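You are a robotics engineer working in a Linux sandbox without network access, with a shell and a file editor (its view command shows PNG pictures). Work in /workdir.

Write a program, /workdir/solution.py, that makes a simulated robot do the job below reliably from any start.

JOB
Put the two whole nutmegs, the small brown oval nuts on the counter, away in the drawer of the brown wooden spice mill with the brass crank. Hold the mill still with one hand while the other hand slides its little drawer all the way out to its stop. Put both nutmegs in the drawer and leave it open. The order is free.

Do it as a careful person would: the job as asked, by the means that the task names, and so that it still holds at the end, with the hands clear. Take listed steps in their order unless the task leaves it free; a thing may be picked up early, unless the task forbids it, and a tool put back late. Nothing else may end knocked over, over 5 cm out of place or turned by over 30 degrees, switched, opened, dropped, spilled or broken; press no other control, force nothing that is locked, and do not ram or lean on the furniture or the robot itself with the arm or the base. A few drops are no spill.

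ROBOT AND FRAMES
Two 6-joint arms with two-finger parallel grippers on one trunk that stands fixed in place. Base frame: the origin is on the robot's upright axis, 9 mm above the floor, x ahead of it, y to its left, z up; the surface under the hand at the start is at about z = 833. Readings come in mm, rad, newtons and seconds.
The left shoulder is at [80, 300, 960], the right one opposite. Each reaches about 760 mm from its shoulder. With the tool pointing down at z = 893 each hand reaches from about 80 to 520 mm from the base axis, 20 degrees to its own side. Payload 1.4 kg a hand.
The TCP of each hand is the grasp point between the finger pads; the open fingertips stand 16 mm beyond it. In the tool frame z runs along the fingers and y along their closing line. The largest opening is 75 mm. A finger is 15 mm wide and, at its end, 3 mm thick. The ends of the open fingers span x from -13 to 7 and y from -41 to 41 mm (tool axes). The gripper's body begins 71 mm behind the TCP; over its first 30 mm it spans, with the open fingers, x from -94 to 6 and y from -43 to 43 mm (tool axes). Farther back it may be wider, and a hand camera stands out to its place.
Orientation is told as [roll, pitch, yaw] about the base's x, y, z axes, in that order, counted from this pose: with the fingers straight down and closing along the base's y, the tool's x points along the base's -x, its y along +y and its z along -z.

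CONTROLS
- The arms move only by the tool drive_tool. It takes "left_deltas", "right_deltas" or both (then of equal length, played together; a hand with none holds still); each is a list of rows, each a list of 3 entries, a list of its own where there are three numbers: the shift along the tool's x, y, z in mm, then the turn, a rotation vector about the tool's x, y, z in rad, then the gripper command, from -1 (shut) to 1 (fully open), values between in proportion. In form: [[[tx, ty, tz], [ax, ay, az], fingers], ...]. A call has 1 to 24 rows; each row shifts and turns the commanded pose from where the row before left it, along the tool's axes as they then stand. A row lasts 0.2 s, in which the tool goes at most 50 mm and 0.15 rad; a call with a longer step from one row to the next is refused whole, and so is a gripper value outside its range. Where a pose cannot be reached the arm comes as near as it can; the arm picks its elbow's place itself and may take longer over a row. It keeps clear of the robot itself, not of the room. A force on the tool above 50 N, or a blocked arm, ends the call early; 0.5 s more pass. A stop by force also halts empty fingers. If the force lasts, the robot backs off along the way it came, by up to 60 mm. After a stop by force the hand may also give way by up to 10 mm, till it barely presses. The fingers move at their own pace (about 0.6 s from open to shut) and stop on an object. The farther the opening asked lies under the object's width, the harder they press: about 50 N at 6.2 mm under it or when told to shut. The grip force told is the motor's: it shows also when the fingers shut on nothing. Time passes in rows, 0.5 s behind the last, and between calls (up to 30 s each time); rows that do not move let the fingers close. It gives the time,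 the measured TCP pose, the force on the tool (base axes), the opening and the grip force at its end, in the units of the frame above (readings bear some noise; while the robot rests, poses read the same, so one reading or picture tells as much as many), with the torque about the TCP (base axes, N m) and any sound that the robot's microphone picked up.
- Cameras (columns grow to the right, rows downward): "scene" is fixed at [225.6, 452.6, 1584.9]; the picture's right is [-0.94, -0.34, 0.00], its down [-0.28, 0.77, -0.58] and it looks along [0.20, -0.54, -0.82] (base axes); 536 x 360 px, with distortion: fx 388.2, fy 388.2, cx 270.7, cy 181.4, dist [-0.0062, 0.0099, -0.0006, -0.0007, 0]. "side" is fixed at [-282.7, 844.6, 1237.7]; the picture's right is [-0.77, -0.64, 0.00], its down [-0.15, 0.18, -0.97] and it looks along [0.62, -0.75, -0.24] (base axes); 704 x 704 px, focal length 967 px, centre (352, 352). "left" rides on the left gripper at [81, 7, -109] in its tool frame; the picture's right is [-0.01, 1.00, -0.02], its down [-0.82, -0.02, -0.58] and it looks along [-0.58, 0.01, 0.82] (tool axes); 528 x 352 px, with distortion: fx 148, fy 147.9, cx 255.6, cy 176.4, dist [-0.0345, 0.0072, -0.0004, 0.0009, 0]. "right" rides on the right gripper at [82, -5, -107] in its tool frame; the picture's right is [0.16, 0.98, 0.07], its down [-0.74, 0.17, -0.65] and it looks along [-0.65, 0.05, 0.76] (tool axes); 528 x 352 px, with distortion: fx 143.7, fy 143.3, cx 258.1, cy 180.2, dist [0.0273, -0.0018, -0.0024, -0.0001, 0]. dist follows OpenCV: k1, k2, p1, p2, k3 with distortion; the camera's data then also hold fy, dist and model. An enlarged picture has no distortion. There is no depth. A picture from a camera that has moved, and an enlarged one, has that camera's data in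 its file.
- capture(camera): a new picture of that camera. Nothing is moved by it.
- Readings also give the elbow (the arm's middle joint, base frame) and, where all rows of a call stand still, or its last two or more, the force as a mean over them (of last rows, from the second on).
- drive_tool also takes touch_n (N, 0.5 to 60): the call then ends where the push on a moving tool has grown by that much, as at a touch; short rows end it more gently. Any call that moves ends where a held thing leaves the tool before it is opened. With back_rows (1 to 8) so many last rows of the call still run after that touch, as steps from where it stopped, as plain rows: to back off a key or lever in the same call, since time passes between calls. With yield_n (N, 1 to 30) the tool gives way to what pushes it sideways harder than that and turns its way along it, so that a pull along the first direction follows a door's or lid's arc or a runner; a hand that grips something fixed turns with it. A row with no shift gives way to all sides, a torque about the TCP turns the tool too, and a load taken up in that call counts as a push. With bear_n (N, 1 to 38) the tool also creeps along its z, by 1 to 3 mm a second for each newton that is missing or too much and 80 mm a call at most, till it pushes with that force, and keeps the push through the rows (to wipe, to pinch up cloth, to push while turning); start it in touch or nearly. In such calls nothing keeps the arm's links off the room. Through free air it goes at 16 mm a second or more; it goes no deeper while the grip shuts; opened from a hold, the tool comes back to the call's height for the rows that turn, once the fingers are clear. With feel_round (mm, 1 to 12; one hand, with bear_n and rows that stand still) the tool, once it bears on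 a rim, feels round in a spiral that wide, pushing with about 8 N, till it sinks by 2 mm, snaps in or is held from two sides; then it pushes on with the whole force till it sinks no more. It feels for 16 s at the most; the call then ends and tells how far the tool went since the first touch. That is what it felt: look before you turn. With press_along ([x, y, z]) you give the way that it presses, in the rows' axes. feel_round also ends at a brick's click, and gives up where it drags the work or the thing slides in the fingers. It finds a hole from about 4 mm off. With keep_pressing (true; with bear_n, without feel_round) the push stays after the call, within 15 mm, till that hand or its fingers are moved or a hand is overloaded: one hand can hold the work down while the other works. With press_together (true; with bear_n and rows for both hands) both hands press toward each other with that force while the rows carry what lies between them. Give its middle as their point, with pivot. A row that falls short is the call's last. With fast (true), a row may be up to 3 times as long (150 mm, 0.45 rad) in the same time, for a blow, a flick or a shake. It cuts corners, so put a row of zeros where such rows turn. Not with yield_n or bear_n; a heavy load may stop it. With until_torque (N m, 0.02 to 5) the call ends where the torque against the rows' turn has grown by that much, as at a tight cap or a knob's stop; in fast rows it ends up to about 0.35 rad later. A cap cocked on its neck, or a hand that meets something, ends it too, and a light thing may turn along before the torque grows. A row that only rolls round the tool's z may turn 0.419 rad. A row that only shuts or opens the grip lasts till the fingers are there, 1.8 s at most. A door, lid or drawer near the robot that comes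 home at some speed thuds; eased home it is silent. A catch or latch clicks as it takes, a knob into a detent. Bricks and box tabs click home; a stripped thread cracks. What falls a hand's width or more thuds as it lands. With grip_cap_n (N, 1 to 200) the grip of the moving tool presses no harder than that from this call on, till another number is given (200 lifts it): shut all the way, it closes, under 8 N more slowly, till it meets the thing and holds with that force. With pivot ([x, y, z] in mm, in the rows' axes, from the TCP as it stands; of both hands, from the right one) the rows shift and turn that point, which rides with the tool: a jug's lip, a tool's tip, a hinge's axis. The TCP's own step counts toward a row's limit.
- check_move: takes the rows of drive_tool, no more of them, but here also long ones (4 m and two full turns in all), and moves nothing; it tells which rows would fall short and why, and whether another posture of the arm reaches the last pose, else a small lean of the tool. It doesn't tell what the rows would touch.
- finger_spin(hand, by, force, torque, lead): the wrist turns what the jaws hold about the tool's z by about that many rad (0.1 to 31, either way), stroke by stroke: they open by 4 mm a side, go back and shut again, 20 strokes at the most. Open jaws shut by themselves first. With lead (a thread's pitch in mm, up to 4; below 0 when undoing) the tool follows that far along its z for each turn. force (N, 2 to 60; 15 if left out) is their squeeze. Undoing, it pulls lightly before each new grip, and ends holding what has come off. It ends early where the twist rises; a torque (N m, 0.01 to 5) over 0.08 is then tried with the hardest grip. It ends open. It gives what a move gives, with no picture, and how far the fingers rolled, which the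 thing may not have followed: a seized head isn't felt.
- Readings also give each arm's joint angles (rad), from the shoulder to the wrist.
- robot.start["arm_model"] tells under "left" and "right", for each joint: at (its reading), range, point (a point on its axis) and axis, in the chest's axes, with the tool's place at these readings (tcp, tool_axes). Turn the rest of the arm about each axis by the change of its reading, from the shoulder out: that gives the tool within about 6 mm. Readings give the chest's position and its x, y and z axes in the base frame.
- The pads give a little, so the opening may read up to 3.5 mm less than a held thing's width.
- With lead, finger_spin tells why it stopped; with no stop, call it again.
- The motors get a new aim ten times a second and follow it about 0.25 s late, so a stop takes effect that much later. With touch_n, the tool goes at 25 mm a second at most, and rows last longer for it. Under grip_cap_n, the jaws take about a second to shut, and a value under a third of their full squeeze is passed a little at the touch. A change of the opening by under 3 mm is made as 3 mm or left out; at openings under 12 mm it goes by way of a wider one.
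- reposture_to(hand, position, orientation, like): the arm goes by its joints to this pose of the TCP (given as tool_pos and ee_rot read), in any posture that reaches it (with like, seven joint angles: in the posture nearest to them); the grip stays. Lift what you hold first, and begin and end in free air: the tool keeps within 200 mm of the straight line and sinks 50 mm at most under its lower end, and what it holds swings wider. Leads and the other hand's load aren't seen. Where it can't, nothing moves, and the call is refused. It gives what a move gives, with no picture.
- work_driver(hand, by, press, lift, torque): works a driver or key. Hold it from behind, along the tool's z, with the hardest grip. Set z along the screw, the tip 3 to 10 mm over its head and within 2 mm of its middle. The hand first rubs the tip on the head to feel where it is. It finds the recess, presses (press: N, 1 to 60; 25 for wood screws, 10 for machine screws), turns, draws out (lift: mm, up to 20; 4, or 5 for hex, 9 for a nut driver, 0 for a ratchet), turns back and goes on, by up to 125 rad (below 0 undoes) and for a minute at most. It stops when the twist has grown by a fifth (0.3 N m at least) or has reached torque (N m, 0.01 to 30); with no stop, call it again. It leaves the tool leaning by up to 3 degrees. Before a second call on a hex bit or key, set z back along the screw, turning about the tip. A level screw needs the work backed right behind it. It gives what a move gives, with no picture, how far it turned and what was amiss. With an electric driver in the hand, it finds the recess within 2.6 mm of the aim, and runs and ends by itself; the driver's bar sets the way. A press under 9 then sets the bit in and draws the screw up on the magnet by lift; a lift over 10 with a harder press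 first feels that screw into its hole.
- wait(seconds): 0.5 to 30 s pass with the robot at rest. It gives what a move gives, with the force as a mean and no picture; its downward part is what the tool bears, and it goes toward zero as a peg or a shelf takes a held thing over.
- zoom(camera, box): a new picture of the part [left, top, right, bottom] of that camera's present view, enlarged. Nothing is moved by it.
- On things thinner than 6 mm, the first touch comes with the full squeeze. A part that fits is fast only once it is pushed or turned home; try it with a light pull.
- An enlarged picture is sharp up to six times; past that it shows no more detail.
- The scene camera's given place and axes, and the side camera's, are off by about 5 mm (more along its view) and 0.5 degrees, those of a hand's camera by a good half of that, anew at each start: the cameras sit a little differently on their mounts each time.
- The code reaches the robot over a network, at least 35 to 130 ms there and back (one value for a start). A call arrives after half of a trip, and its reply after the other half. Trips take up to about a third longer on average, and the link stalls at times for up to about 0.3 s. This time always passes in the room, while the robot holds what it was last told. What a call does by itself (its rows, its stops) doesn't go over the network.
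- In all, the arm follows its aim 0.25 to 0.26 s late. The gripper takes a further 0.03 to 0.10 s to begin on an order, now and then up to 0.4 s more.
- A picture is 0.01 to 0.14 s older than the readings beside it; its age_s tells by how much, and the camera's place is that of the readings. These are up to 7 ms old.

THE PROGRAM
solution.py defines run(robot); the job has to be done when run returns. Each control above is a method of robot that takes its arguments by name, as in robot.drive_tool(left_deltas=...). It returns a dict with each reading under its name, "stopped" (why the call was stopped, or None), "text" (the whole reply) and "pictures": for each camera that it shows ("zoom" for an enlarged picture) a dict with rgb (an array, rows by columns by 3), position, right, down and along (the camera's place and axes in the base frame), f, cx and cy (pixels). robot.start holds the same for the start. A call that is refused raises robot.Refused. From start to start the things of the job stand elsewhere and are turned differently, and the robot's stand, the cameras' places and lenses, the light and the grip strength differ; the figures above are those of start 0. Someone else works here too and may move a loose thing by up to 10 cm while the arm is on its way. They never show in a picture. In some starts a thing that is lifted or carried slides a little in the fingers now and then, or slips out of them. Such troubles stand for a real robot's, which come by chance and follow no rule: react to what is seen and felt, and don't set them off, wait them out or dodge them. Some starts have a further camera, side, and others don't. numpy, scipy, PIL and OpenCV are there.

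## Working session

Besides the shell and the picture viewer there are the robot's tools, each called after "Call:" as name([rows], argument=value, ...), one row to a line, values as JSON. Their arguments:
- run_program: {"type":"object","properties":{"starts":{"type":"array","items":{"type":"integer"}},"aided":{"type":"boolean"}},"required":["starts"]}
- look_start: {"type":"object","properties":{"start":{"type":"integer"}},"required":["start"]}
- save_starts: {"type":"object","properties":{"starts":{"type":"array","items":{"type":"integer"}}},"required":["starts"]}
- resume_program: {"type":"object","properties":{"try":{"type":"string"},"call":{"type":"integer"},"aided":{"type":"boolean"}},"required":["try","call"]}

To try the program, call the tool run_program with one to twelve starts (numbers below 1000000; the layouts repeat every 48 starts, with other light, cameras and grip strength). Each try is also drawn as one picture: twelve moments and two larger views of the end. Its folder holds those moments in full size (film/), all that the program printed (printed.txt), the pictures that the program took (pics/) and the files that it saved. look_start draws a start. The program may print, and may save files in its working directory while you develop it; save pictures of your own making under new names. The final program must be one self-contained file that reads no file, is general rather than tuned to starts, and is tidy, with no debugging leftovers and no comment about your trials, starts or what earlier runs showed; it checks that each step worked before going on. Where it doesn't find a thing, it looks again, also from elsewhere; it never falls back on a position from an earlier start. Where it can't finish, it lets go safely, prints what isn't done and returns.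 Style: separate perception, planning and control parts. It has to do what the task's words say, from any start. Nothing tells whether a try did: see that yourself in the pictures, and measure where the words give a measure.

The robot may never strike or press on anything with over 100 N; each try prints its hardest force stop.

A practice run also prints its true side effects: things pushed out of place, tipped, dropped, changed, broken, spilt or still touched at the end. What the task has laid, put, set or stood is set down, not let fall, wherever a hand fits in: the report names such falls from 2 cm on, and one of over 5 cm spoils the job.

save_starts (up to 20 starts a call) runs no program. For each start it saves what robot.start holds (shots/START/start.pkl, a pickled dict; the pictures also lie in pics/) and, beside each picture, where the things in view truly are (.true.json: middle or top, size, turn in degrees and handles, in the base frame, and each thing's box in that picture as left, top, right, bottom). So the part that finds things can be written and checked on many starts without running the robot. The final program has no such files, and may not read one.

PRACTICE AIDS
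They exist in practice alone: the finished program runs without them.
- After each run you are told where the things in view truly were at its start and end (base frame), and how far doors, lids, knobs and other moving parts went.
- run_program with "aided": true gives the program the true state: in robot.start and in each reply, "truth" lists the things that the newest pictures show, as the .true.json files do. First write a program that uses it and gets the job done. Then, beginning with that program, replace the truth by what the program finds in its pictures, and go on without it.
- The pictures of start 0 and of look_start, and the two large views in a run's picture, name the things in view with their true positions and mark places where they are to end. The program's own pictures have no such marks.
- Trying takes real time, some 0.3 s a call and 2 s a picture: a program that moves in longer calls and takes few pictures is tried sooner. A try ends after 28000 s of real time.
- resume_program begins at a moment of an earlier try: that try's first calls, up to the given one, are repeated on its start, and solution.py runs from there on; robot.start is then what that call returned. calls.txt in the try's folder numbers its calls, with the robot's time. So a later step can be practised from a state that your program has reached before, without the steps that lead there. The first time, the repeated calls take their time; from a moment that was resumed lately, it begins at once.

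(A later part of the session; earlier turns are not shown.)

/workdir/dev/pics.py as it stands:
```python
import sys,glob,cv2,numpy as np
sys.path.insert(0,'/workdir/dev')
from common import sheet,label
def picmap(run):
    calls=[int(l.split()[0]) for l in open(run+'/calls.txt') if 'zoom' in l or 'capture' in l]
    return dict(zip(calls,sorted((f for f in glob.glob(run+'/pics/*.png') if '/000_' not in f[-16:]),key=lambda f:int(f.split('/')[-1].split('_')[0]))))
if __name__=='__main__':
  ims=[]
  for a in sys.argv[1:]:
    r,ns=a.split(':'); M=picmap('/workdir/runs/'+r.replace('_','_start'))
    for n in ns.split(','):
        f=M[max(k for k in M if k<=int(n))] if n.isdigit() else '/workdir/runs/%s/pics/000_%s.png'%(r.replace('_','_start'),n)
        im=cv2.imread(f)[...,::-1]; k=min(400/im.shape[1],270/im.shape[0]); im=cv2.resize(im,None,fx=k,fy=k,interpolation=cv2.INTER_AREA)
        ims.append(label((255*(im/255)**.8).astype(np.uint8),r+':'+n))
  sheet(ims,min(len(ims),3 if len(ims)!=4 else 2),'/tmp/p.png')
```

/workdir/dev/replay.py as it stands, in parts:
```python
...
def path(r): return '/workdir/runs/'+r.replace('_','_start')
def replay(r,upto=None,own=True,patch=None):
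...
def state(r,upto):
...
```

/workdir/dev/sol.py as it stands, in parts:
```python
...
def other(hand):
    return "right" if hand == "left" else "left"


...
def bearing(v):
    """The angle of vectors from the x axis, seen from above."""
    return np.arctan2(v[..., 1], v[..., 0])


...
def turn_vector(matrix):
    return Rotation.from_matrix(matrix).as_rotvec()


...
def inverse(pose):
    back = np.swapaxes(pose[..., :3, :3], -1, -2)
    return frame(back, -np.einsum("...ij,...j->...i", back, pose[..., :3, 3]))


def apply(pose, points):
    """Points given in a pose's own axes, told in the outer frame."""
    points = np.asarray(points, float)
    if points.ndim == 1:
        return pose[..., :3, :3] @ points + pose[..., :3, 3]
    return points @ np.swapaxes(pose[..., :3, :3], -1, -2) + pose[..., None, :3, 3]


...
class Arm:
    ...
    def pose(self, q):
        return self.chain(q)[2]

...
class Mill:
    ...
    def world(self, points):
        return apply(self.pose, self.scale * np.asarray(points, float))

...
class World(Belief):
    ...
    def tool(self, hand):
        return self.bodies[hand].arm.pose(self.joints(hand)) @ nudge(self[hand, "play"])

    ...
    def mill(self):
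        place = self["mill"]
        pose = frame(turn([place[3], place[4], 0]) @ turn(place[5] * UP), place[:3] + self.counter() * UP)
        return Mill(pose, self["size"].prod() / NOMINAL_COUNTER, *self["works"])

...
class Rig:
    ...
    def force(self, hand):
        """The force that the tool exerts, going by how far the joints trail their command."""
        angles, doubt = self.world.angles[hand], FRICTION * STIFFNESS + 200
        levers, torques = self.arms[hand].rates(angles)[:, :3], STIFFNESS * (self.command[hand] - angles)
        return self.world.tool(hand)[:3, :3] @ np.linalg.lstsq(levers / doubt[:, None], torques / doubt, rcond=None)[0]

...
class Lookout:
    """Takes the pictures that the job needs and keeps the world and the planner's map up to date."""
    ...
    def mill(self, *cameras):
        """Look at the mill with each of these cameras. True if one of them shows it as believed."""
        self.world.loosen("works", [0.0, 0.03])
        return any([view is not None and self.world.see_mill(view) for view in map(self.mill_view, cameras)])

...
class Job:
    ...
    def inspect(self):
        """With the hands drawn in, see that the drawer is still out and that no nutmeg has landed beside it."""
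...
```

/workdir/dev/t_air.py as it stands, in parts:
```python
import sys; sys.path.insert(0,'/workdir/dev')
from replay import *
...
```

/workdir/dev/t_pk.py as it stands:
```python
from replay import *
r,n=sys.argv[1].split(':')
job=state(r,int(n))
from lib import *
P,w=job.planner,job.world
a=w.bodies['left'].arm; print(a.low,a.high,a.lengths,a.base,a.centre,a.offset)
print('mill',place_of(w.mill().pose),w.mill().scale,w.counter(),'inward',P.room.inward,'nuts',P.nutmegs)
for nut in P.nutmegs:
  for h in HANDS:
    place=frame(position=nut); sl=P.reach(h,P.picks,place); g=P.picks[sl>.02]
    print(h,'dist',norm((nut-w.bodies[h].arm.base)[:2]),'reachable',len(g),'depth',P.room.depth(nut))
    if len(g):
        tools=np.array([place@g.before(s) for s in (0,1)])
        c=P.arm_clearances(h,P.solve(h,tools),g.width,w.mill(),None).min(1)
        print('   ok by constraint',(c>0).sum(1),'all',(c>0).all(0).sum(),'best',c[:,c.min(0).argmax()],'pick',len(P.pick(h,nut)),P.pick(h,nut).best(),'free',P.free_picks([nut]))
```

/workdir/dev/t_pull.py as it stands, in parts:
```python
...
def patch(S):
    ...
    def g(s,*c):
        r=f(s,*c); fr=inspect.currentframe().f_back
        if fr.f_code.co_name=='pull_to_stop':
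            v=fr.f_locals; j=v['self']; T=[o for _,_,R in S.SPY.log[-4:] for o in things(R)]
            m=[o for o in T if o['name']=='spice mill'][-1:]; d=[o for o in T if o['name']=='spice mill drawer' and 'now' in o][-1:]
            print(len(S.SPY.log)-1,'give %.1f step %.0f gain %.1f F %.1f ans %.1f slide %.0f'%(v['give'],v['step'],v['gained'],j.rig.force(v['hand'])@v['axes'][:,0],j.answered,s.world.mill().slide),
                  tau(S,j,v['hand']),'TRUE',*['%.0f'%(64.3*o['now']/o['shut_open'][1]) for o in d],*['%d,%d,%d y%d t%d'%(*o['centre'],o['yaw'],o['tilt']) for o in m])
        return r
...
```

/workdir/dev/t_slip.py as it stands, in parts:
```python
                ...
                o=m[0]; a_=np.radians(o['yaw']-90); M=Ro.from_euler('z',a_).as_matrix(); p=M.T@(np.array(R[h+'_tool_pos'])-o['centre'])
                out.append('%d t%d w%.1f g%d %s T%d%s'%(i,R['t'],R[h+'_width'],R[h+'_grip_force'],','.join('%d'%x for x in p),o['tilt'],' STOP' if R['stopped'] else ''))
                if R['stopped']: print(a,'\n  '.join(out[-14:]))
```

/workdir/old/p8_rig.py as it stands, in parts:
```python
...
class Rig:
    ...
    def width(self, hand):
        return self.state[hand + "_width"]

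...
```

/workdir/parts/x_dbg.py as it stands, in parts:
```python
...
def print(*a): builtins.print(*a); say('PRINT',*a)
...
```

```bash
cd /workdir && cat > dev/t_grip.py <<'E'
"grip geometry on the mill and what the holder bears in a pull"
import sys; sys.path.insert(0,'/workdir/dev')
from replay import *
import inspect
def things(r):
    T=r.get('truth',[]); return T['things'] if isinstance(T,dict) else T
def patch(S):
    f=S.Lookout.drawer; first=[1]
    def g(s,*c):
        r=f(s,*c); fr=inspect.currentframe().f_back
        if fr.f_code.co_name=='pull_to_stop':
            v=fr.f_locals; j=v['self']; w=j.world; m=w.mill(); h=v['hand']; o=S.other(h)
            G=j.grip.poses
            if first: first.pop(); print('  theta %.0f toolx'%np.degrees(S.bearing(G[:3,3])),G[:3,0].round(2),'toolz',G[:3,2].round(2),'grip',j.rig.state[o+'_grip_force'])
            T=w.tool(o); F=j.rig.force(h); K=m.world(S.KNOB+[m.slide,0,0]); c=S.apply(T,[-4,0,5])
            W=-9*m.scale**3*S.UP
            t=(np.cross(K-c,F)+np.cross(m.world([0,0,55])-c,W))/1000
            rel=S.inverse(m.pose)@T; d=S.turn_vector(G[:3,:3].T@rel[:3,:3])
            print('  ',len(S.SPY.log)-1,'gain %4.1f slide %2.0f'%(v['gained'],m.slide),'Fm %3d %3d %3d'%tuple(F@m.pose[:3,:3]),'t(tool) %5.2f %5.2f %5.2f'%tuple(t@T[:3,:3]),'turned %3.0f %3.0f %3.0f'%tuple(np.degrees(d)),'w',w.width[o])
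        return r
    S.Lookout.drawer=g
for a in sys.argv[1:]:
    r,n=a.split(':'); print(r); replay(r,int(n),patch=patch)
E
python dev/t_grip.py 017_124:126 017_136:165 018_143:144 018_139:130 2>&1 | grep -v Setback
```

```text
017_124
  theta -112 toolx [-0.6  0.5 -0.6] toolz [ 0.7  0.1 -0.7] grip 59.3
   79 gain  9.0 slide  4 Fm   3  -6   1 t(tool)  1.03 -0.97 -0.32 turned  -1  -1   3 w 4.8
   82 gain  7.0 slide  9 Fm   7  -7   1 t(tool)  1.06 -1.46 -0.20 turned  -1  -1   2 w 4.6
   86 gain 12.0 slide 14 Fm  10  -5   0 t(tool)  0.78 -1.52 -0.11 turned  -0   9  -2 w 4.0
   88 gain 17.1 slide 17 Fm   9  -2   0 t(tool)  0.67 -0.97 -0.10 turned   0  12  -2 w 3.6
   91 gain 28.7 slide 43 Fm  10  -4   0 t(tool)  1.03 -1.33  0.18 turned   1  14  -1 w 3.4
   93 gain 24.6 slide 64 Fm  10  -5   0 t(tool)  1.26 -1.46  0.35 turned  -0  15  -2 w 3.4
   96 gain  7.3 slide 63 Fm  10  -6   0 t(tool)  1.22 -1.52  0.38 turned  -0  15  -2 w 3.4
   99 gain  2.0 slide 64 Fm  11  -6   0 t(tool)  1.19 -1.59  0.39 turned  -0  15  -2 w 3.4
   102 gain  1.7 slide 64 Fm  12  -6   0 t(tool)  1.25 -1.68  0.44 turned  -0  15  -2 w 3.4
   106 gain  1.6 slide 64 Fm  13  -7   0 t(tool)  1.29 -1.78  0.49 turned  -0  16  -2 w 3.4
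   109 gain  1.4 slide 64 Fm  13  -6   0 t(tool)  1.28 -1.78  0.49 turned  -0  16  -2 w 3.4
017_136
  theta 51 toolx [ 0.1 -0.6 -0.8] toolz [-0.8  0.4 -0.4] grip 58.6
   87 gain  3.0 slide 18 Fm   3   0   0 t(tool)  0.29  0.12 -0.81 turned  -1  -0   0 w 7.2
   90 gain  2.8 slide 21 Fm   9   3   0 t(tool)  0.41  0.66 -1.47 turned  -0  -0   1 w 7.3
   93 gain  8.2 slide 25 Fm  14   5   0 t(tool)  0.57  1.11 -2.04 turned   1  -0   3 w 8.2
   96 gain 24.0 slide 20 Fm  14   4   0 t(tool)  0.51  0.99 -1.77 turned  -2  -4   7 w 8.7
   99 gain 21.9 slide 39 Fm  15   3   0 t(tool)  0.59  1.08 -1.74 turned  -1  -4   9 w 9.5
   102 gain 21.9 slide 49 Fm  15   2  -2 t(tool)  0.47  0.94 -1.52 turned  -4  -7  13 w 10.3
   105 gain 11.4 slide 58 Fm  14   0  -3 t(tool)  0.38  0.62 -1.09 turned  -5 -10  18 w 10.9
   108 gain  4.8 slide 56 Fm  12  -1  -4 t(tool)  0.31  0.32 -0.75 turned  -5 -10  19 w 11.6
   110 gain  4.7 slide 60 Fm  10  -2  -5 t(tool)  0.26  0.09 -0.48 turned  -5 -10  19 w 12.0
   113 gain  2.7 slide 61 Fm  10  -2  -5 t(tool)  0.27  0.05 -0.42 turned  -5 -10  20 w 12.3
   115 gain  0.2 slide 62 Fm  11  -2  -5 t(tool)  0.27  0.10 -0.46 turned  -5 -10  21 w 12.3
   117 gain  2.3 slide 63 Fm  10  -2  -4 t(tool)  0.29  0.10 -0.44 turned  -5  -9  21 w 12.4
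   119 gain  0.8 slide 63 Fm  11  -2  -4 t(tool)  0.35  0.17 -0.47 turned  -5  -9  21 w 12.4
   121 gain  1.0 slide 63 Fm  11  -2  -5 t(tool)  0.26  0.09 -0.41 turned  -5  -9  22 w 12.5
   124 gain  0.7 slide 63 Fm  12  -1  -5 t(tool)  0.29  0.22 -0.56 turned  -5  -9  22 w 12.5
   126 gain  3.5 slide 64 Fm  12  -2  -5 t(tool)  0.21  0.12 -0.47 turned  -5  -9  22 w 12.5
   128 gain  1.3 slide 64 Fm  12  -1  -6 t(tool)  0.16  0.14 -0.51 turned  -6  -9  22 w 12.5
   130 gain  3.8 slide 64 Fm  12  -1  -6 t(tool)  0.14  0.17 -0.54 turned  -6  -9  22 w 12.5
   132 gain  3.1 slide 65 Fm  13   0  -6 t(tool)  0.13  0.27 -0.67 turned  -6  -9  22 w 12.5
   135 gain  1.4 slide 65 Fm  13   0  -6 t(tool)  0.09  0.25 -0.65 turned  -6  -8  22 w 12.5
   137 gain  0.0 slide 65 Fm  14   0  -6 t(tool)  0.06  0.40 -0.84 turned  -7  -8  22 w 12.5
   140 gain  0.3 slide 64 Fm  15   1  -6 t(tool)  0.05  0.53 -1.01 turned  -7  -8  22 w 12.5
   143 gain -0.2 slide 64 Fm  17   2  -6 t(tool)  0.03  0.77 -1.33 turned  -7  -8  22 w 12.5
   146 gain  0.3 slide 64 Fm  18   3  -6 t(tool) -0.01  0.90 -1.51 turned  -7  -8  22 w 12.5
018_143
  theta -131 toolx [-0.4  0.7 -0.6] toolz [ 0.7 -0.1 -0.7] grip 53.5
   81 gain  7.5 slide  5 Fm   2   0   0 t(tool)  0.25 -0.20 -0.27 turned  -2   2  -0 w 5.4
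   86 gain  7.6 slide 11 Fm   5   1   0 t(tool) -0.04 -0.31 -0.20 turned  -3   5  -1 w 5.3
   91 gain 19.2 slide  0 Fm   7   5   0 t(tool) -0.26  0.14 -0.29 turned  -1  18  -0 w 5.0
   95 gain 20.1 slide 17 Fm   7   4  -3 t(tool)  0.16  0.43 -0.34 turned   2  27   2 w 4.4
   100 gain  9.8 slide  3 Fm   9   3  -3 t(tool)  0.08  0.23 -0.23 turned   4  28   7 w 2.9
   105 gain 17.5 slide 16 Fm  11   4  -2 t(tool) -0.28  0.25 -0.36 turned   4  27   7 w 2.9
   109 gain 28.3 slide 43 Fm  11   1  -2 t(tool)  0.04 -0.03 -0.19 turned   4  27   7 w 2.9
   113 gain 22.5 slide 64 Fm  10   2  -2 t(tool)  0.03  0.12 -0.28 turned   4  26   7 w 2.9
   117 gain  0.2 slide 64 Fm  11   2  -2 t(tool) -0.06  0.12 -0.32 turned   4  26   7 w 2.9
   122 gain  1.1 slide 65 Fm  12   4  -2 t(tool) -0.32  0.22 -0.48 turned   4  25   7 w 2.9
   126 gain  0.6 slide 65 Fm  13   4  -2 t(tool) -0.42  0.19 -0.50 turned   4  25   8 w 2.9
018_139
  theta 43 toolx [ 0.4 -0.7 -0.6] toolz [-0.7  0.2 -0.7] grip 54.2
   88 gain 13.4 slide 12 Fm   4   2   1 t(tool)  0.67  0.29 -0.83 turned   0  -0   2 w 4.4
   93 gain 29.3 slide 37 Fm   5   3   1 t(tool)  0.75  0.51 -1.11 turned   0  -0   2 w 4.4
   98 gain 29.7 slide 64 Fm   6   4   1 t(tool)  0.77  0.68 -1.28 turned   0  -1   2 w 4.4
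   103 gain  0.4 slide 65 Fm   9   5   2 t(tool)  0.94  0.98 -1.61 turned  -0  -0   3 w 4.4
```

```bash
cd /workdir && cat dev/t_map.py; python - <<'E'
import cv2,numpy as np,glob
ims=[cv2.imread(glob.glob(f'shots/{s}/pics/*scene.png')[0]) if glob.glob(f'shots/{s}/pics/*scene.png') else None for s in (19,29,39)]
print([None if i is None else i.shape for i in ims]); 
ims=[cv2.resize(i,(640,430)) for i in ims]
cv2.imwrite('/tmp/p.png',np.hstack(ims))
E
ls /tmp/st_018*
```

```text
import sys; sys.path.insert(0,'/workdir/dev')
from replay import *
def things(r):
    T=r.get('truth',[]); return T['things'] if isinstance(T,dict) else T
def alltruth(r,upto):
    log=pickle.load(open(path(r)+'/log.pkl','rb')); O={}
    for n,k,R in log[:upto+1]:
        for o in things(R):
            if 'size' in o and 'centre' in o: O[o['name']+str(np.round(np.array(o['centre'])/80))]=o
    return list(O.values())
def plot(room,mill,O,k=5):
    im=cv2.applyColorMap(np.clip(room.tops*8+20,0,255).astype(np.uint8),cv2.COLORMAP_JET)[...,::-1].copy(); im[room.tops<0]=235
    cells=room.origin+10*np.stack(np.meshgrid(range(131),range(221),[0],indexing='ij'),-1)[:,:,0]
    im[(room.tops<0)&(room.depth(cells)<0)]=180
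    im=cv2.resize(im,None,fx=k,fy=k,interpolation=cv2.INTER_NEAREST)[::-1,::-1].copy()
    P=lambda p:(int((220.5-(p[1]-room.origin[1])/10)*k),int((130.5-(p[0]-room.origin[0])/10)*k))
    for o in O:
        if max(o['size'][:2])>450 or abs(o['foot_top_z'][0]-room.height)>30: continue
        a=np.radians(o['yaw']); R=np.array([[np.cos(a),-np.sin(a)],[np.sin(a),np.cos(a)]])
        c=[P(o['centre'][:2]+R@(np.array(s)*o['size'][:2]/2)) for s in ((1,1),(1,-1),(-1,-1),(-1,1))]
        cv2.polylines(im,[np.array(c)],True,(0,0,0),1); cv2.putText(im,'%s %d'%(o['name'][:8],o['size'][2]),(P(o['centre'])[0]-25,P(o['centre'])[1]),0,.35,(0,0,0),1)
    return im[20*k:105*k,15*k:205*k]
if __name__=='__main__':
    ims=[]
    for a in sys.argv[1:]:
        r,n=a.split(':'); job=state(r,int(n)); ims.append(label(plot(job.planner.room,job.world.mill(),alltruth(r,int(n))),r))
    sheet(ims,1 if len(ims)<3 else 2,'/tmp/p.png')
[(360, 536, 3), (360, 536, 3), (360, 536, 3)]
/tmp/st_018_139_36.pkl
/tmp/st_018_143_31.pkl
/tmp/st_018_177_90.pkl
/tmp/st_018_177_99.pkl
```

View /tmp/p.png

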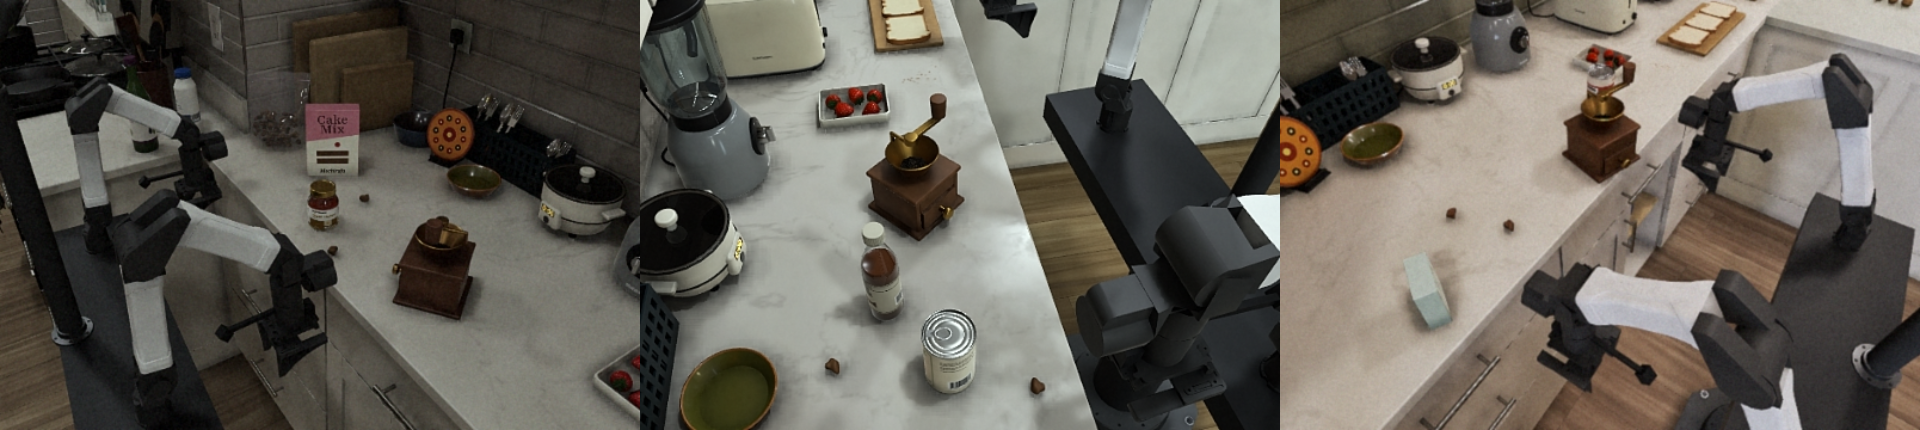

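```bash
cd /workdir && for r in 018_135 018_163 018_173; do python dev/ev.py $r | head -1 | cut -c1-330; done; grep -n "errand ->" runs/018_start135/out.txt runs/018_start163/out.txt runs/018_start173/out.txt | cut -c1-170 | awk -F: '{c[$1]++; if (c[$1]<=3) print}'
```

```text
018_135 L39: survey7 take33 pull44(mill@44 8mm -5°, drawer 75) rel115 pick120 set140(fall 18) BACK159 survey168 BACK180 survey189 BACK201 survey210 BACK222 survey231 BACK243 survey252 BACK264 survey273 BACK285 survey294 | #158 Setback: no hand can take a nutmeg to the drawer. #179 Setback: no hand can take a nutmeg to the drawer
018_163 L19: survey7 take37 LIFT51 down72 pull80(drawer 73) LIFT131 down151 rel165 pick170 set183(fall 15) BACK198 survey207 BACK219 survey228 BACK240 survey249 BACK261 survey270 BACK282 survey291 BACK303 survey312 BACK324 survey333 | #197 Setback: no hand can take a nutmeg to the drawer. #218 Setback: no hand can take a nutmeg 
018_173 L29: survey7 take37 pull51(drawer 67) rel110 pick115 set129(fall 2) BACK146 survey155 pick167(BOTTLE OF FISH SAUCE@168 23mm -1°) BACK186 survey196 BACK208 survey217 BACK229 survey238 BACK250 survey259 BACK271 survey280 BACK292 survey301 | #145 Setback: no hand can take a nutmeg to the drawer. #185 Setback: the nutmeg is 
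runs/018_start135/out.txt:169:#119 errand -> (array([690.9, 189.3, 992.7]), 'left', None) 
runs/018_start135/out.txt:229:#158 errand -> None 
runs/018_start135/out.txt:253:#179 errand -> None 
runs/018_start163/out.txt:234:#169 errand -> (array([ 529.4, -154.2,  973.1]), 'right', None) 
runs/018_start163/out.txt:281:#197 errand -> None 
runs/018_start163/out.txt:305:#218 errand -> None 
runs/018_start173/out.txt:159:#114 errand -> (array([442.1, 228.4, 892.4]), 'left', None) 
runs/018_start173/out.txt:209:#145 errand -> None 
runs/018_start173/out.txt:233:#166 errand -> (array([618.9,  65.7, 898.5]), 'left', None) 
```

```bash
cd /workdir && for a in 018_135:158 018_163:197 018_173:145; do python dev/t_pk.py $a 2>&1 | cut -c1-220 | grep -v "^ *\[\|^$\|Setback"; done; python dev/t_map.py 018_163:197 018_173:145
```

```text
mill [ 651.57 -100.4     2.79] 1.152451159215778 984.0224805784675 inward [ 1.   -0.03  0.  ] nuts [array([814.94, 237.24, 992.71])]
left dist 757.3435023854025 reachable 0 depth 228.26562810831217
right dist 926.4244762966586 reachable 0 depth 228.26562810831217
mill [ 649.07 -356.59    2.28] 1.1321873989437132 962.1505499873626 inward [1.   0.03 0.  ] nuts [array([707.77,   2.76, 973.08])]
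left dist 712.7902759735639 reachable 12 depth 249.33785104879132
   ok by constraint [ 0 12 12] all 0 best [ -8.6  195.91   3.78] pick 0 -inf free []
right dist 714.9445844588518 reachable 12 depth 249.33785104879132
   ok by constraint [ 0 12  8] all 0 best [-20.    46.32   4.36] pick 0 -inf free []
mill [ 530.01 -151.11    2.2 ] 1.0435199960300736 887.9608259321848 inward [ 1.   -0.07  0.  ] nuts [array([714.26, 125.32, 892.38])]
left dist 677.0773157466841 reachable 302 depth 353.6729765745579
   ok by constraint [  0 302 302] all 0 best [-23.   159.06  11.75] pick 0 -inf free []
right dist 780.2688981411101 reachable 0 depth 353.6729765745579
```

View /tmp/p.png

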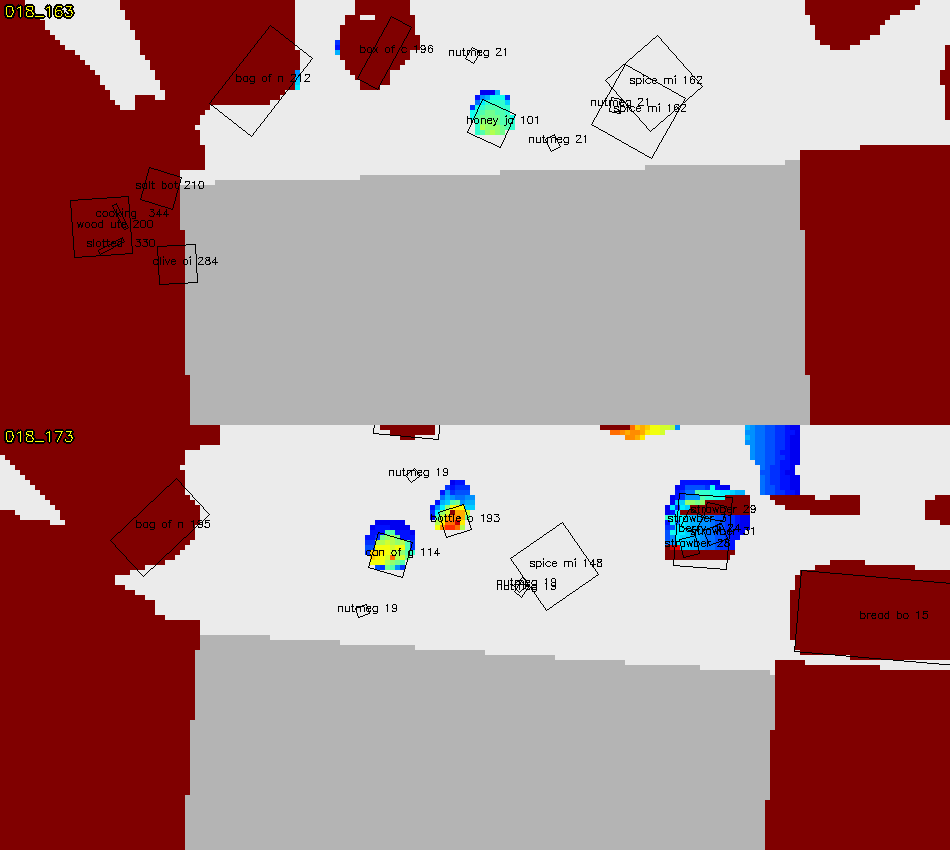

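```bash
cd /workdir && cp -r parts old/parts_018 && cat dev/ed.py dev/lib.py | head -60 && grep -n "def balls" -A4 parts/p4_world.py && cat mk.sh
```

```text
def sub(path,a,b,cnt=1):
    import glob
    path=glob.glob('/workdir/parts/%s*'%path)[0]
    s=open(path).read(); assert a in s,(path,a); open(path,'w').write(s.replace(a,b,cnt))
def cut(path,a,b,new):
    "replace from the start of a up to the start of b (None: the end)"
    import glob
    path=glob.glob('/workdir/parts/%s*'%path)[0]
    s=open(path).read(); i=s.index(a); j=s.index(b,i+1) if b else len(s); open(path,'w').write(s[:i]+new+s[j:])
from common import *
import sys, time
np.set_printoptions(precision=2,suppress=True,linewidth=170)
_src=''.join(open(f).read() for f in sorted(glob.glob('/workdir/parts/p*.py')))
if open('/workdir/dev/sol.py').read()!=_src: open('/workdir/dev/sol.py','w').write(_src)
from sol import *
import sol
def tmill(s):
    T=truth(load(s)[1]); return Mill(frame(turn(UP*T['ang']),[*T['c'],T['z']]),(T['size'][0]/120+T['size'][2]/142.2)/2)
def draw(v,mill,pose=None,k=1):
    pose=v.pose if pose is None else pose
    im=cv2.resize((255*(v.rgb/255)**.7*(0.7+0.3*v.clear[...,None]*np.array([1,1,0])+np.array([0,0,.3]))).astype(np.uint8),None,fx=k,fy=k,interpolation=cv2.INTER_CUBIC)
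    o=mill_outline(mill,pose[:3,3]); px=v.project(o.on(mill),pose)
    for p,ou in zip(px,o.outer):
        if abs(p).max()<5000: cv2.circle(im,tuple((((p+.5)*k-.5)*16).astype(int)),14,(0,255,0) if ou else (0,255,255),-1,16,4)
    return im
def rd(d,h): return frame(Rotation.from_euler("xyz", d[h + "_ee_rot"]).as_matrix()*[-1,1,-1], d[h + "_tool_pos"])
def mkworld(d):
    B={h:Body(Arm(d['arm_model'][h],np.array(d['chest position'])),inverse(rd(d,h))@View(h,d['pictures'][h]).pose) for h in HANDS}
    w=World(B)
    for h in HANDS: w.moved(h,B[h].arm.solve(rd(d,h)),d[h+'_width'])
    return w
100:    def balls(self, hand):
101-        return self.bodies[hand].balls(self.bodies[hand].arm.solve(self.tool(hand)), self.width[hand])
102-
103-    def counter(self):
104-        return self["size"][0]
#!/bin/sh
cd /workdir; cat parts/p*.py > solution.py; [ "$1" = final ] || cat parts/x_dbg.py >> solution.py; python -m py_compile solution.py
```

```bash
cd /workdir && cat parts/p4_world.py
```

```text
class Belief:
    """A joint Gaussian estimate of named groups of numbers."""

    def __init__(self):
        self.mean, self.cov, self.slots = np.zeros(0), np.zeros((0, 0)), {}

    def __getitem__(self, key):
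        return self.mean[self.slots[key]]

    def __setitem__(self, key, value):
        self.mean[self.slots[key]] = value

    def doubt(self, key):
        return np.sqrt(np.abs(np.diag(self.cov)[self.slots[key]]))

    def reset(self, key, value, doubt):
        if key not in self.slots:
            self.slots = {**self.slots, key: len(self.mean) + np.arange(len(doubt))}
            self.mean, self.cov = np.pad(self.mean, (0, len(doubt))), np.pad(self.cov, (0, len(doubt)))
        self[key] = value
        self.loosen(key, doubt, 0.0)

    def loosen(self, key, doubt, keep=1.0):
        """Add new doubt, keeping a share of the old."""
        shares = np.ones(len(self.mean))
        shares[self.slots[key]] = keep
        self.cov = self.cov * np.outer(shares, shares)
        self.cov[self.slots[key], self.slots[key]] += np.square(doubt)

    def varied(self, step=0.0):
        twin = copy.copy(self)
        twin.mean = self.mean + step
        return twin

    def adopt(self, twin):
        self.mean, self.cov, self.slots = twin.mean, twin.cov, twin.slots

    def slopes(self, measure, keys):
        """A measure's values and their derivatives by all numbers; only those under the keys can matter."""
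        values = measure(self)
        slopes = np.zeros(values.shape + self.mean.shape)
        for k in np.concatenate([self.slots[key] for key in keys]):
            if self.cov[k, k] > 0:
                slopes[..., k] = (measure(self.varied(1e-5 * np.eye(len(self.mean))[k])) - values) / 1e-5
        return values, slopes

    def informed(self, guess, measure, keys, weight, tolerance):
        """The belief once it is known that a measure, linearised at a guess, is about zero; large misses count less."""
        misses, slopes = guess.slopes(measure, keys)
        result = guess.varied()
        for _ in range(5):
            left = misses + slopes @ (result.mean - guess.mean)
            weighted = slopes.T * weight / (1 + (left / tolerance) ** 2) ** 2
            cov = np.linalg.solve(np.eye(len(self.mean)) + self.cov @ weighted @ slopes, self.cov)
            result.mean = self.mean - cov @ weighted @ (misses + slopes @ (self.mean - guess.mean))
        result.cov = (cov + cov.T) / 2
        return result


PLAY = np.array([1.5, 1.5, 1.5, 0.006, 0.006, 0.006])
LOADED_PLAY = 3 * PLAY
PICTURE = np.array([0.4, 0.4, 0.8, 0.3])


class World(Belief):
    """What is known of the counter, the mill and the nutmeg aimed at, and of the errors of joints and cameras."""

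    def __init__(self, bodies):
        super().__init__()
        self.bodies = bodies
        self.angles, self.width, self.carrier = {}, {}, None
        for hand in HANDS:
            self.reset((hand, "joints"), 0.0, np.radians([1.0, 1.2, 1.2, 2.6, 2.6, 2.6]))
            self.reset((hand, "play"), 0.0, PLAY)
            self.reset(hand, 0.0, [2.5, 2.5, 3.5, 0.005, 0.005, 0.005])
        for camera in ("scene", "side"):
            self.reset(camera, 0.0, [5.0, 5.0, 9.0, 0.009, 0.009, 0.009])
        self.reset("picture", 0.0, PICTURE)
        self.reset("size", [0.0, 1.0], [35.0, 0.02])
        self.reset("mill", 0.0, np.zeros(6))
        self.reset("works", 0.0, [1.0, 0.06])
        self.reset("nutmeg", 0.0, np.zeros(3))

    def joints(self, hand):
        return self.angles[hand] + self[hand, "joints"]

    def tool(self, hand):
        return self.bodies[hand].arm.pose(self.joints(hand)) @ nudge(self[hand, "play"])

    def mount(self, hand):
        return self.bodies[hand].camera @ nudge(self[hand])

    def camera(self, view):
        name = view.camera
        pose = self.tool(name) @ self.mount(name) if name in HANDS else view.told @ nudge(self[name])
        return pose @ frame(position=self["picture"][:3])

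    def balls(self, hand):
        return self.bodies[hand].balls(self.bodies[hand].arm.solve(self.tool(hand)), self.width[hand])

    def counter(self):
        return self["size"][0]

    def mill(self):
        place = self["mill"]
        pose = frame(turn([place[3], place[4], 0]) @ turn(place[5] * UP), place[:3] + self.counter() * UP)
        return Mill(pose, self["size"].prod() / NOMINAL_COUNTER, *self["works"])

    def nutmeg(self):
        return self["nutmeg"] + self.counter() * UP

    def put_mill(self, pose):
        lean = np.cross(UP, pose[:3, 2])
        self["mill"] = [*(pose[:3, 3] - self.counter() * UP), *lean[:2], bearing(turn(-lean) @ pose[:3, 0])]

    def moved(self, hand, angles, width):
        """Follow an arm to new readings; a carried mill goes along."""
        way = norm(angles - self.angles.get(hand, angles))
        grip = inverse(self.tool(hand)) @ self.mill().pose if hand == self.carrier else None
        self.angles, self.width = {**self.angles, hand: angles}, {**self.width, hand: width}
        keep = np.exp(-way / (0.7 if grip is None else 3.0))
        self[hand, "play"] *= keep
        self.loosen((hand, "play"), (PLAY if grip is None else LOADED_PLAY) * np.sqrt(1 - keep ** 2), keep)
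        if grip is not None:
            self.put_mill(self.tool(hand) @ grip)
            self.loosen("mill", np.sqrt(way) * np.array([6, 6, 6, 0.035, 0.035, 0.035]))

    def lifted(self, hand):
        self.carrier = hand
        self.loosen((hand, "play"), LOADED_PLAY)

    def landed(self, doubt):
        """The carried mill stands on the counter again, so many mm from where it is believed to."""
        self.reset((self.carrier, "play"), 0.0, PLAY)
        self.reset("mill", self["mill"] * [1, 1, 0, 0, 0, 1], [doubt, doubt, 0, 0, 0, doubt / 100])
        self.carrier = None

    def jolted(self, doubt):
        """The mill may have been pushed by some mm."""
        free = float(self.carrier is not None)
        self.loosen("mill", doubt * np.array([1, 1, 0.8 * free, 0.007 * free, 0.007 * free, 0.009]))

    def masked(self, view):
        """A picture that was just taken, with its camera placed as believed and the arms marked as hiding."""
        view.pose = self.camera(view)
        for hand in HANDS:
            centres, radii = self.balls(hand)
            view.hide(centres, radii + (2 if hand == view.camera else 10))
        return self.balanced(view)

    def balanced(self, view):
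        """The picture with its colours told against the counter round the mill, if enough of that shows."""
        if self.counter() and not self.carrier:
            radius, angle = grid(np.arange(110, 330, 20), np.arange(0, 2 * np.pi, 0.1))
            around = view.project(self.mill().pose[:3, 3] + radius[:, None] * heading(angle))
            if view.shows(around).sum() > 100:
                view.balance(sample(view.rgb, around[view.shows(around)]))
        return view

    @staticmethod
    def camera_keys(view):
        name = view.camera
        return [name, "picture"] + ([(name, "joints"), (name, "play")] if name in HANDS else [])

    def rough_guess(self, view, keys):
        """The variation, along the three most doubtful ways, that lays the mill's outline best over the picture."""
        outline = mill_outline(self.mill(), self.camera(view)[:3, 3], 6.0)
        places = view.project(outline.on(self.mill()), self.camera(view))
        outline = outline.keep(outline.outer & np.all(np.abs(places / view.size - 0.5) < 0.55, -1))
        if len(outline.points) < 8:
            return self
        sides = np.array([-3.0, 4.5])[:, None, None] * outline.normals
        pixels, slopes = self.slopes(lambda w: view.project(outline.on(w.mill(), sides), w.camera(view)), keys)
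        flat = slopes[0].reshape(-1, len(self.mean))
        spread, ways = np.linalg.eigh(flat @ self.cov @ flat.T)
        amounts = np.stack(grid(*(np.linspace(-3, 3, count) for count in (7, 15, 21))), -1)
        steps = amounts @ (self.cov @ flat.T @ ways[:, -3:] / np.sqrt(spread[-3:])).T
        inner, outer = np.moveaxis(pixels[..., None] + slopes @ steps.T, -1, 1)
        return self.varied(steps[np.argmax(contrast(view, inner, outer, view.brown) - 0.004 * norm(amounts) ** 2)])

    def fitted(self, view, kind, keys, reaches, rough=False):
        """The belief after matching edges of a kind in a picture, the edges, and which of them agree with it."""
        prior = self.varied()
        prior.reset("picture", 0.0, PICTURE)
        guess = prior.rough_guess(view, keys) if rough else prior
        for reach in reaches:
            edges = kind(view, guess, reach)
            guess = prior.informed(guess, edges.misses, keys, edges.merit * 0.4 * min(4 / reach, 1), 0.4 * reach)
        return guess, edges, (np.abs(edges.misses(guess)) < 1.3) & (edges.merit > 0.08)

    def fit_mill(self, view):
        """The belief after matching the mill's outline in a picture, the points matched and their share."""
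        keys = self.camera_keys(view) + ["size", "mill", "works"]
        guess, _, found = self.fitted(view, MillEdges, keys, (10, 7, 5, 3.5, 2.5), rough=True)
        return guess, int(found.sum()), found.sum() / max(len(found), 1)

    def see_mill(self, view):
        """Take in a picture of the mill, which may have been pushed a little, and tell how well it fits; 0 if not."""
        guess, count, share = self.fit_mill(view)
        if share < 0.72:
            pushed = self.varied()
            pushed.jolted(13.0)
            second = pushed.fit_mill(view)
            if second[1] > 1.2 * count + 8 and second[2] > 0.6:
                guess, count, share = second
        good = count >= 25 and share > 0.45
        if good:
            self.adopt(guess)
        view.pose = self.camera(view)
        return good * count * share

    def agreement(self, view, slide):
        """How well a picture agrees with the drawer being so far out; outlines that run together count as one."""
        twin = self.varied()
        twin["works"] = [slide, self.mill().crank]
        edges, eye = MillEdges(view, twin, 3.0), self.mill().local(self.camera(view)[:3, 3])
        seen = unit(edges.outline.points - eye) * norm(eye - KNOB)
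        crowd = ramp(cdist(seen, seen), 4, 0).sum(1)
        return np.sum(((np.abs(edges.misses(twin)) < 1.8) * ramp(edges.merit, 0.05, 0.4) - 0.5) / crowd)

    def see_drawer(self, views):
        """Read afresh, from all these pictures together, how far the drawer is out."""
        self.loosen("works", [3.0, 0.03])
        views = [view for view in views if self.see_mill(view)]
        slides = np.linspace(0, TRAVEL, 23)
        new = np.abs(slides - np.clip(self.mill().slide, 0, TRAVEL)) > 3
        best = np.argmax([sum(self.agreement(view, slide) for view in views) for slide in slides] - 4 * new)
        if new[best]:
            self.reset("works", [slides[best], self.mill().crank], [2.0, 0.06])
            for view in views:
                self.see_mill(view)

    def see_nutmeg(self, view, pixel):
        """Take in where a picture shows the nutmeg aimed at."""
        def misses(world):
            return (view.project(world.nutmeg(), world.camera(view)) - pixel) / noise

        noise = 0.7 * np.hypot(view.focal[0] / norm(self.nutmeg() - view.pose[:3, 3]), 0.7)
        self.reset("picture", 0.0, PICTURE)
        guess = self
        for _ in range(3):
            guess = self.informed(guess, misses, self.camera_keys(view) + ["size", "nutmeg"], np.ones(2), 1e3)
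        self.adopt(guess)
        view.pose = self.camera(view)

    def feel_counter(self, hand):
        """Take in that a hand rests on the counter."""
        centres, radii = self.bodies[hand].hand(self.width[hand])

        def misses(world):
            return np.min(apply(world.tool(hand), centres)[:, 2] - radii, keepdims=True) - world.counter()

        self.adopt(self.informed(self, misses, [(hand, "joints"), (hand, "play"), "size"], np.ones(1), 1e3))

    def supposing(self, mill, eye):
        """The belief if the mill stood about here as seen from a place."""
        twin = self.varied()
        if not self.counter():
            twin["size"] = [mill.pose[2, 3], 1.0]
        twin.reset("mill", [*mill.pose[:2, 3], 0, 0, 0, bearing(mill.pose[:3, 0])], [12, 12, 0, 0, 0, 0.15])
        sight = mill.pose[:3, 3] - eye
        link = np.eye(len(self.mean))
        link[self.slots["mill"][:2], self.slots["size"][0]] = sight[:2] / sight[2]
        twin.cov = link @ twin.cov @ link.T
        return twin

    def see_fingers(self, view):
        """Learn from the fingers in a hand camera's picture how that camera sits."""
        guess, edges, found = self.fitted(view, FingerEdges, [view.camera, "picture"], (10, 7, 4, 2.5))
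        good = np.mean(found & (edges.merit > 0.3)) > 0.7
        if good:
            self.adopt(guess)
        return good
```

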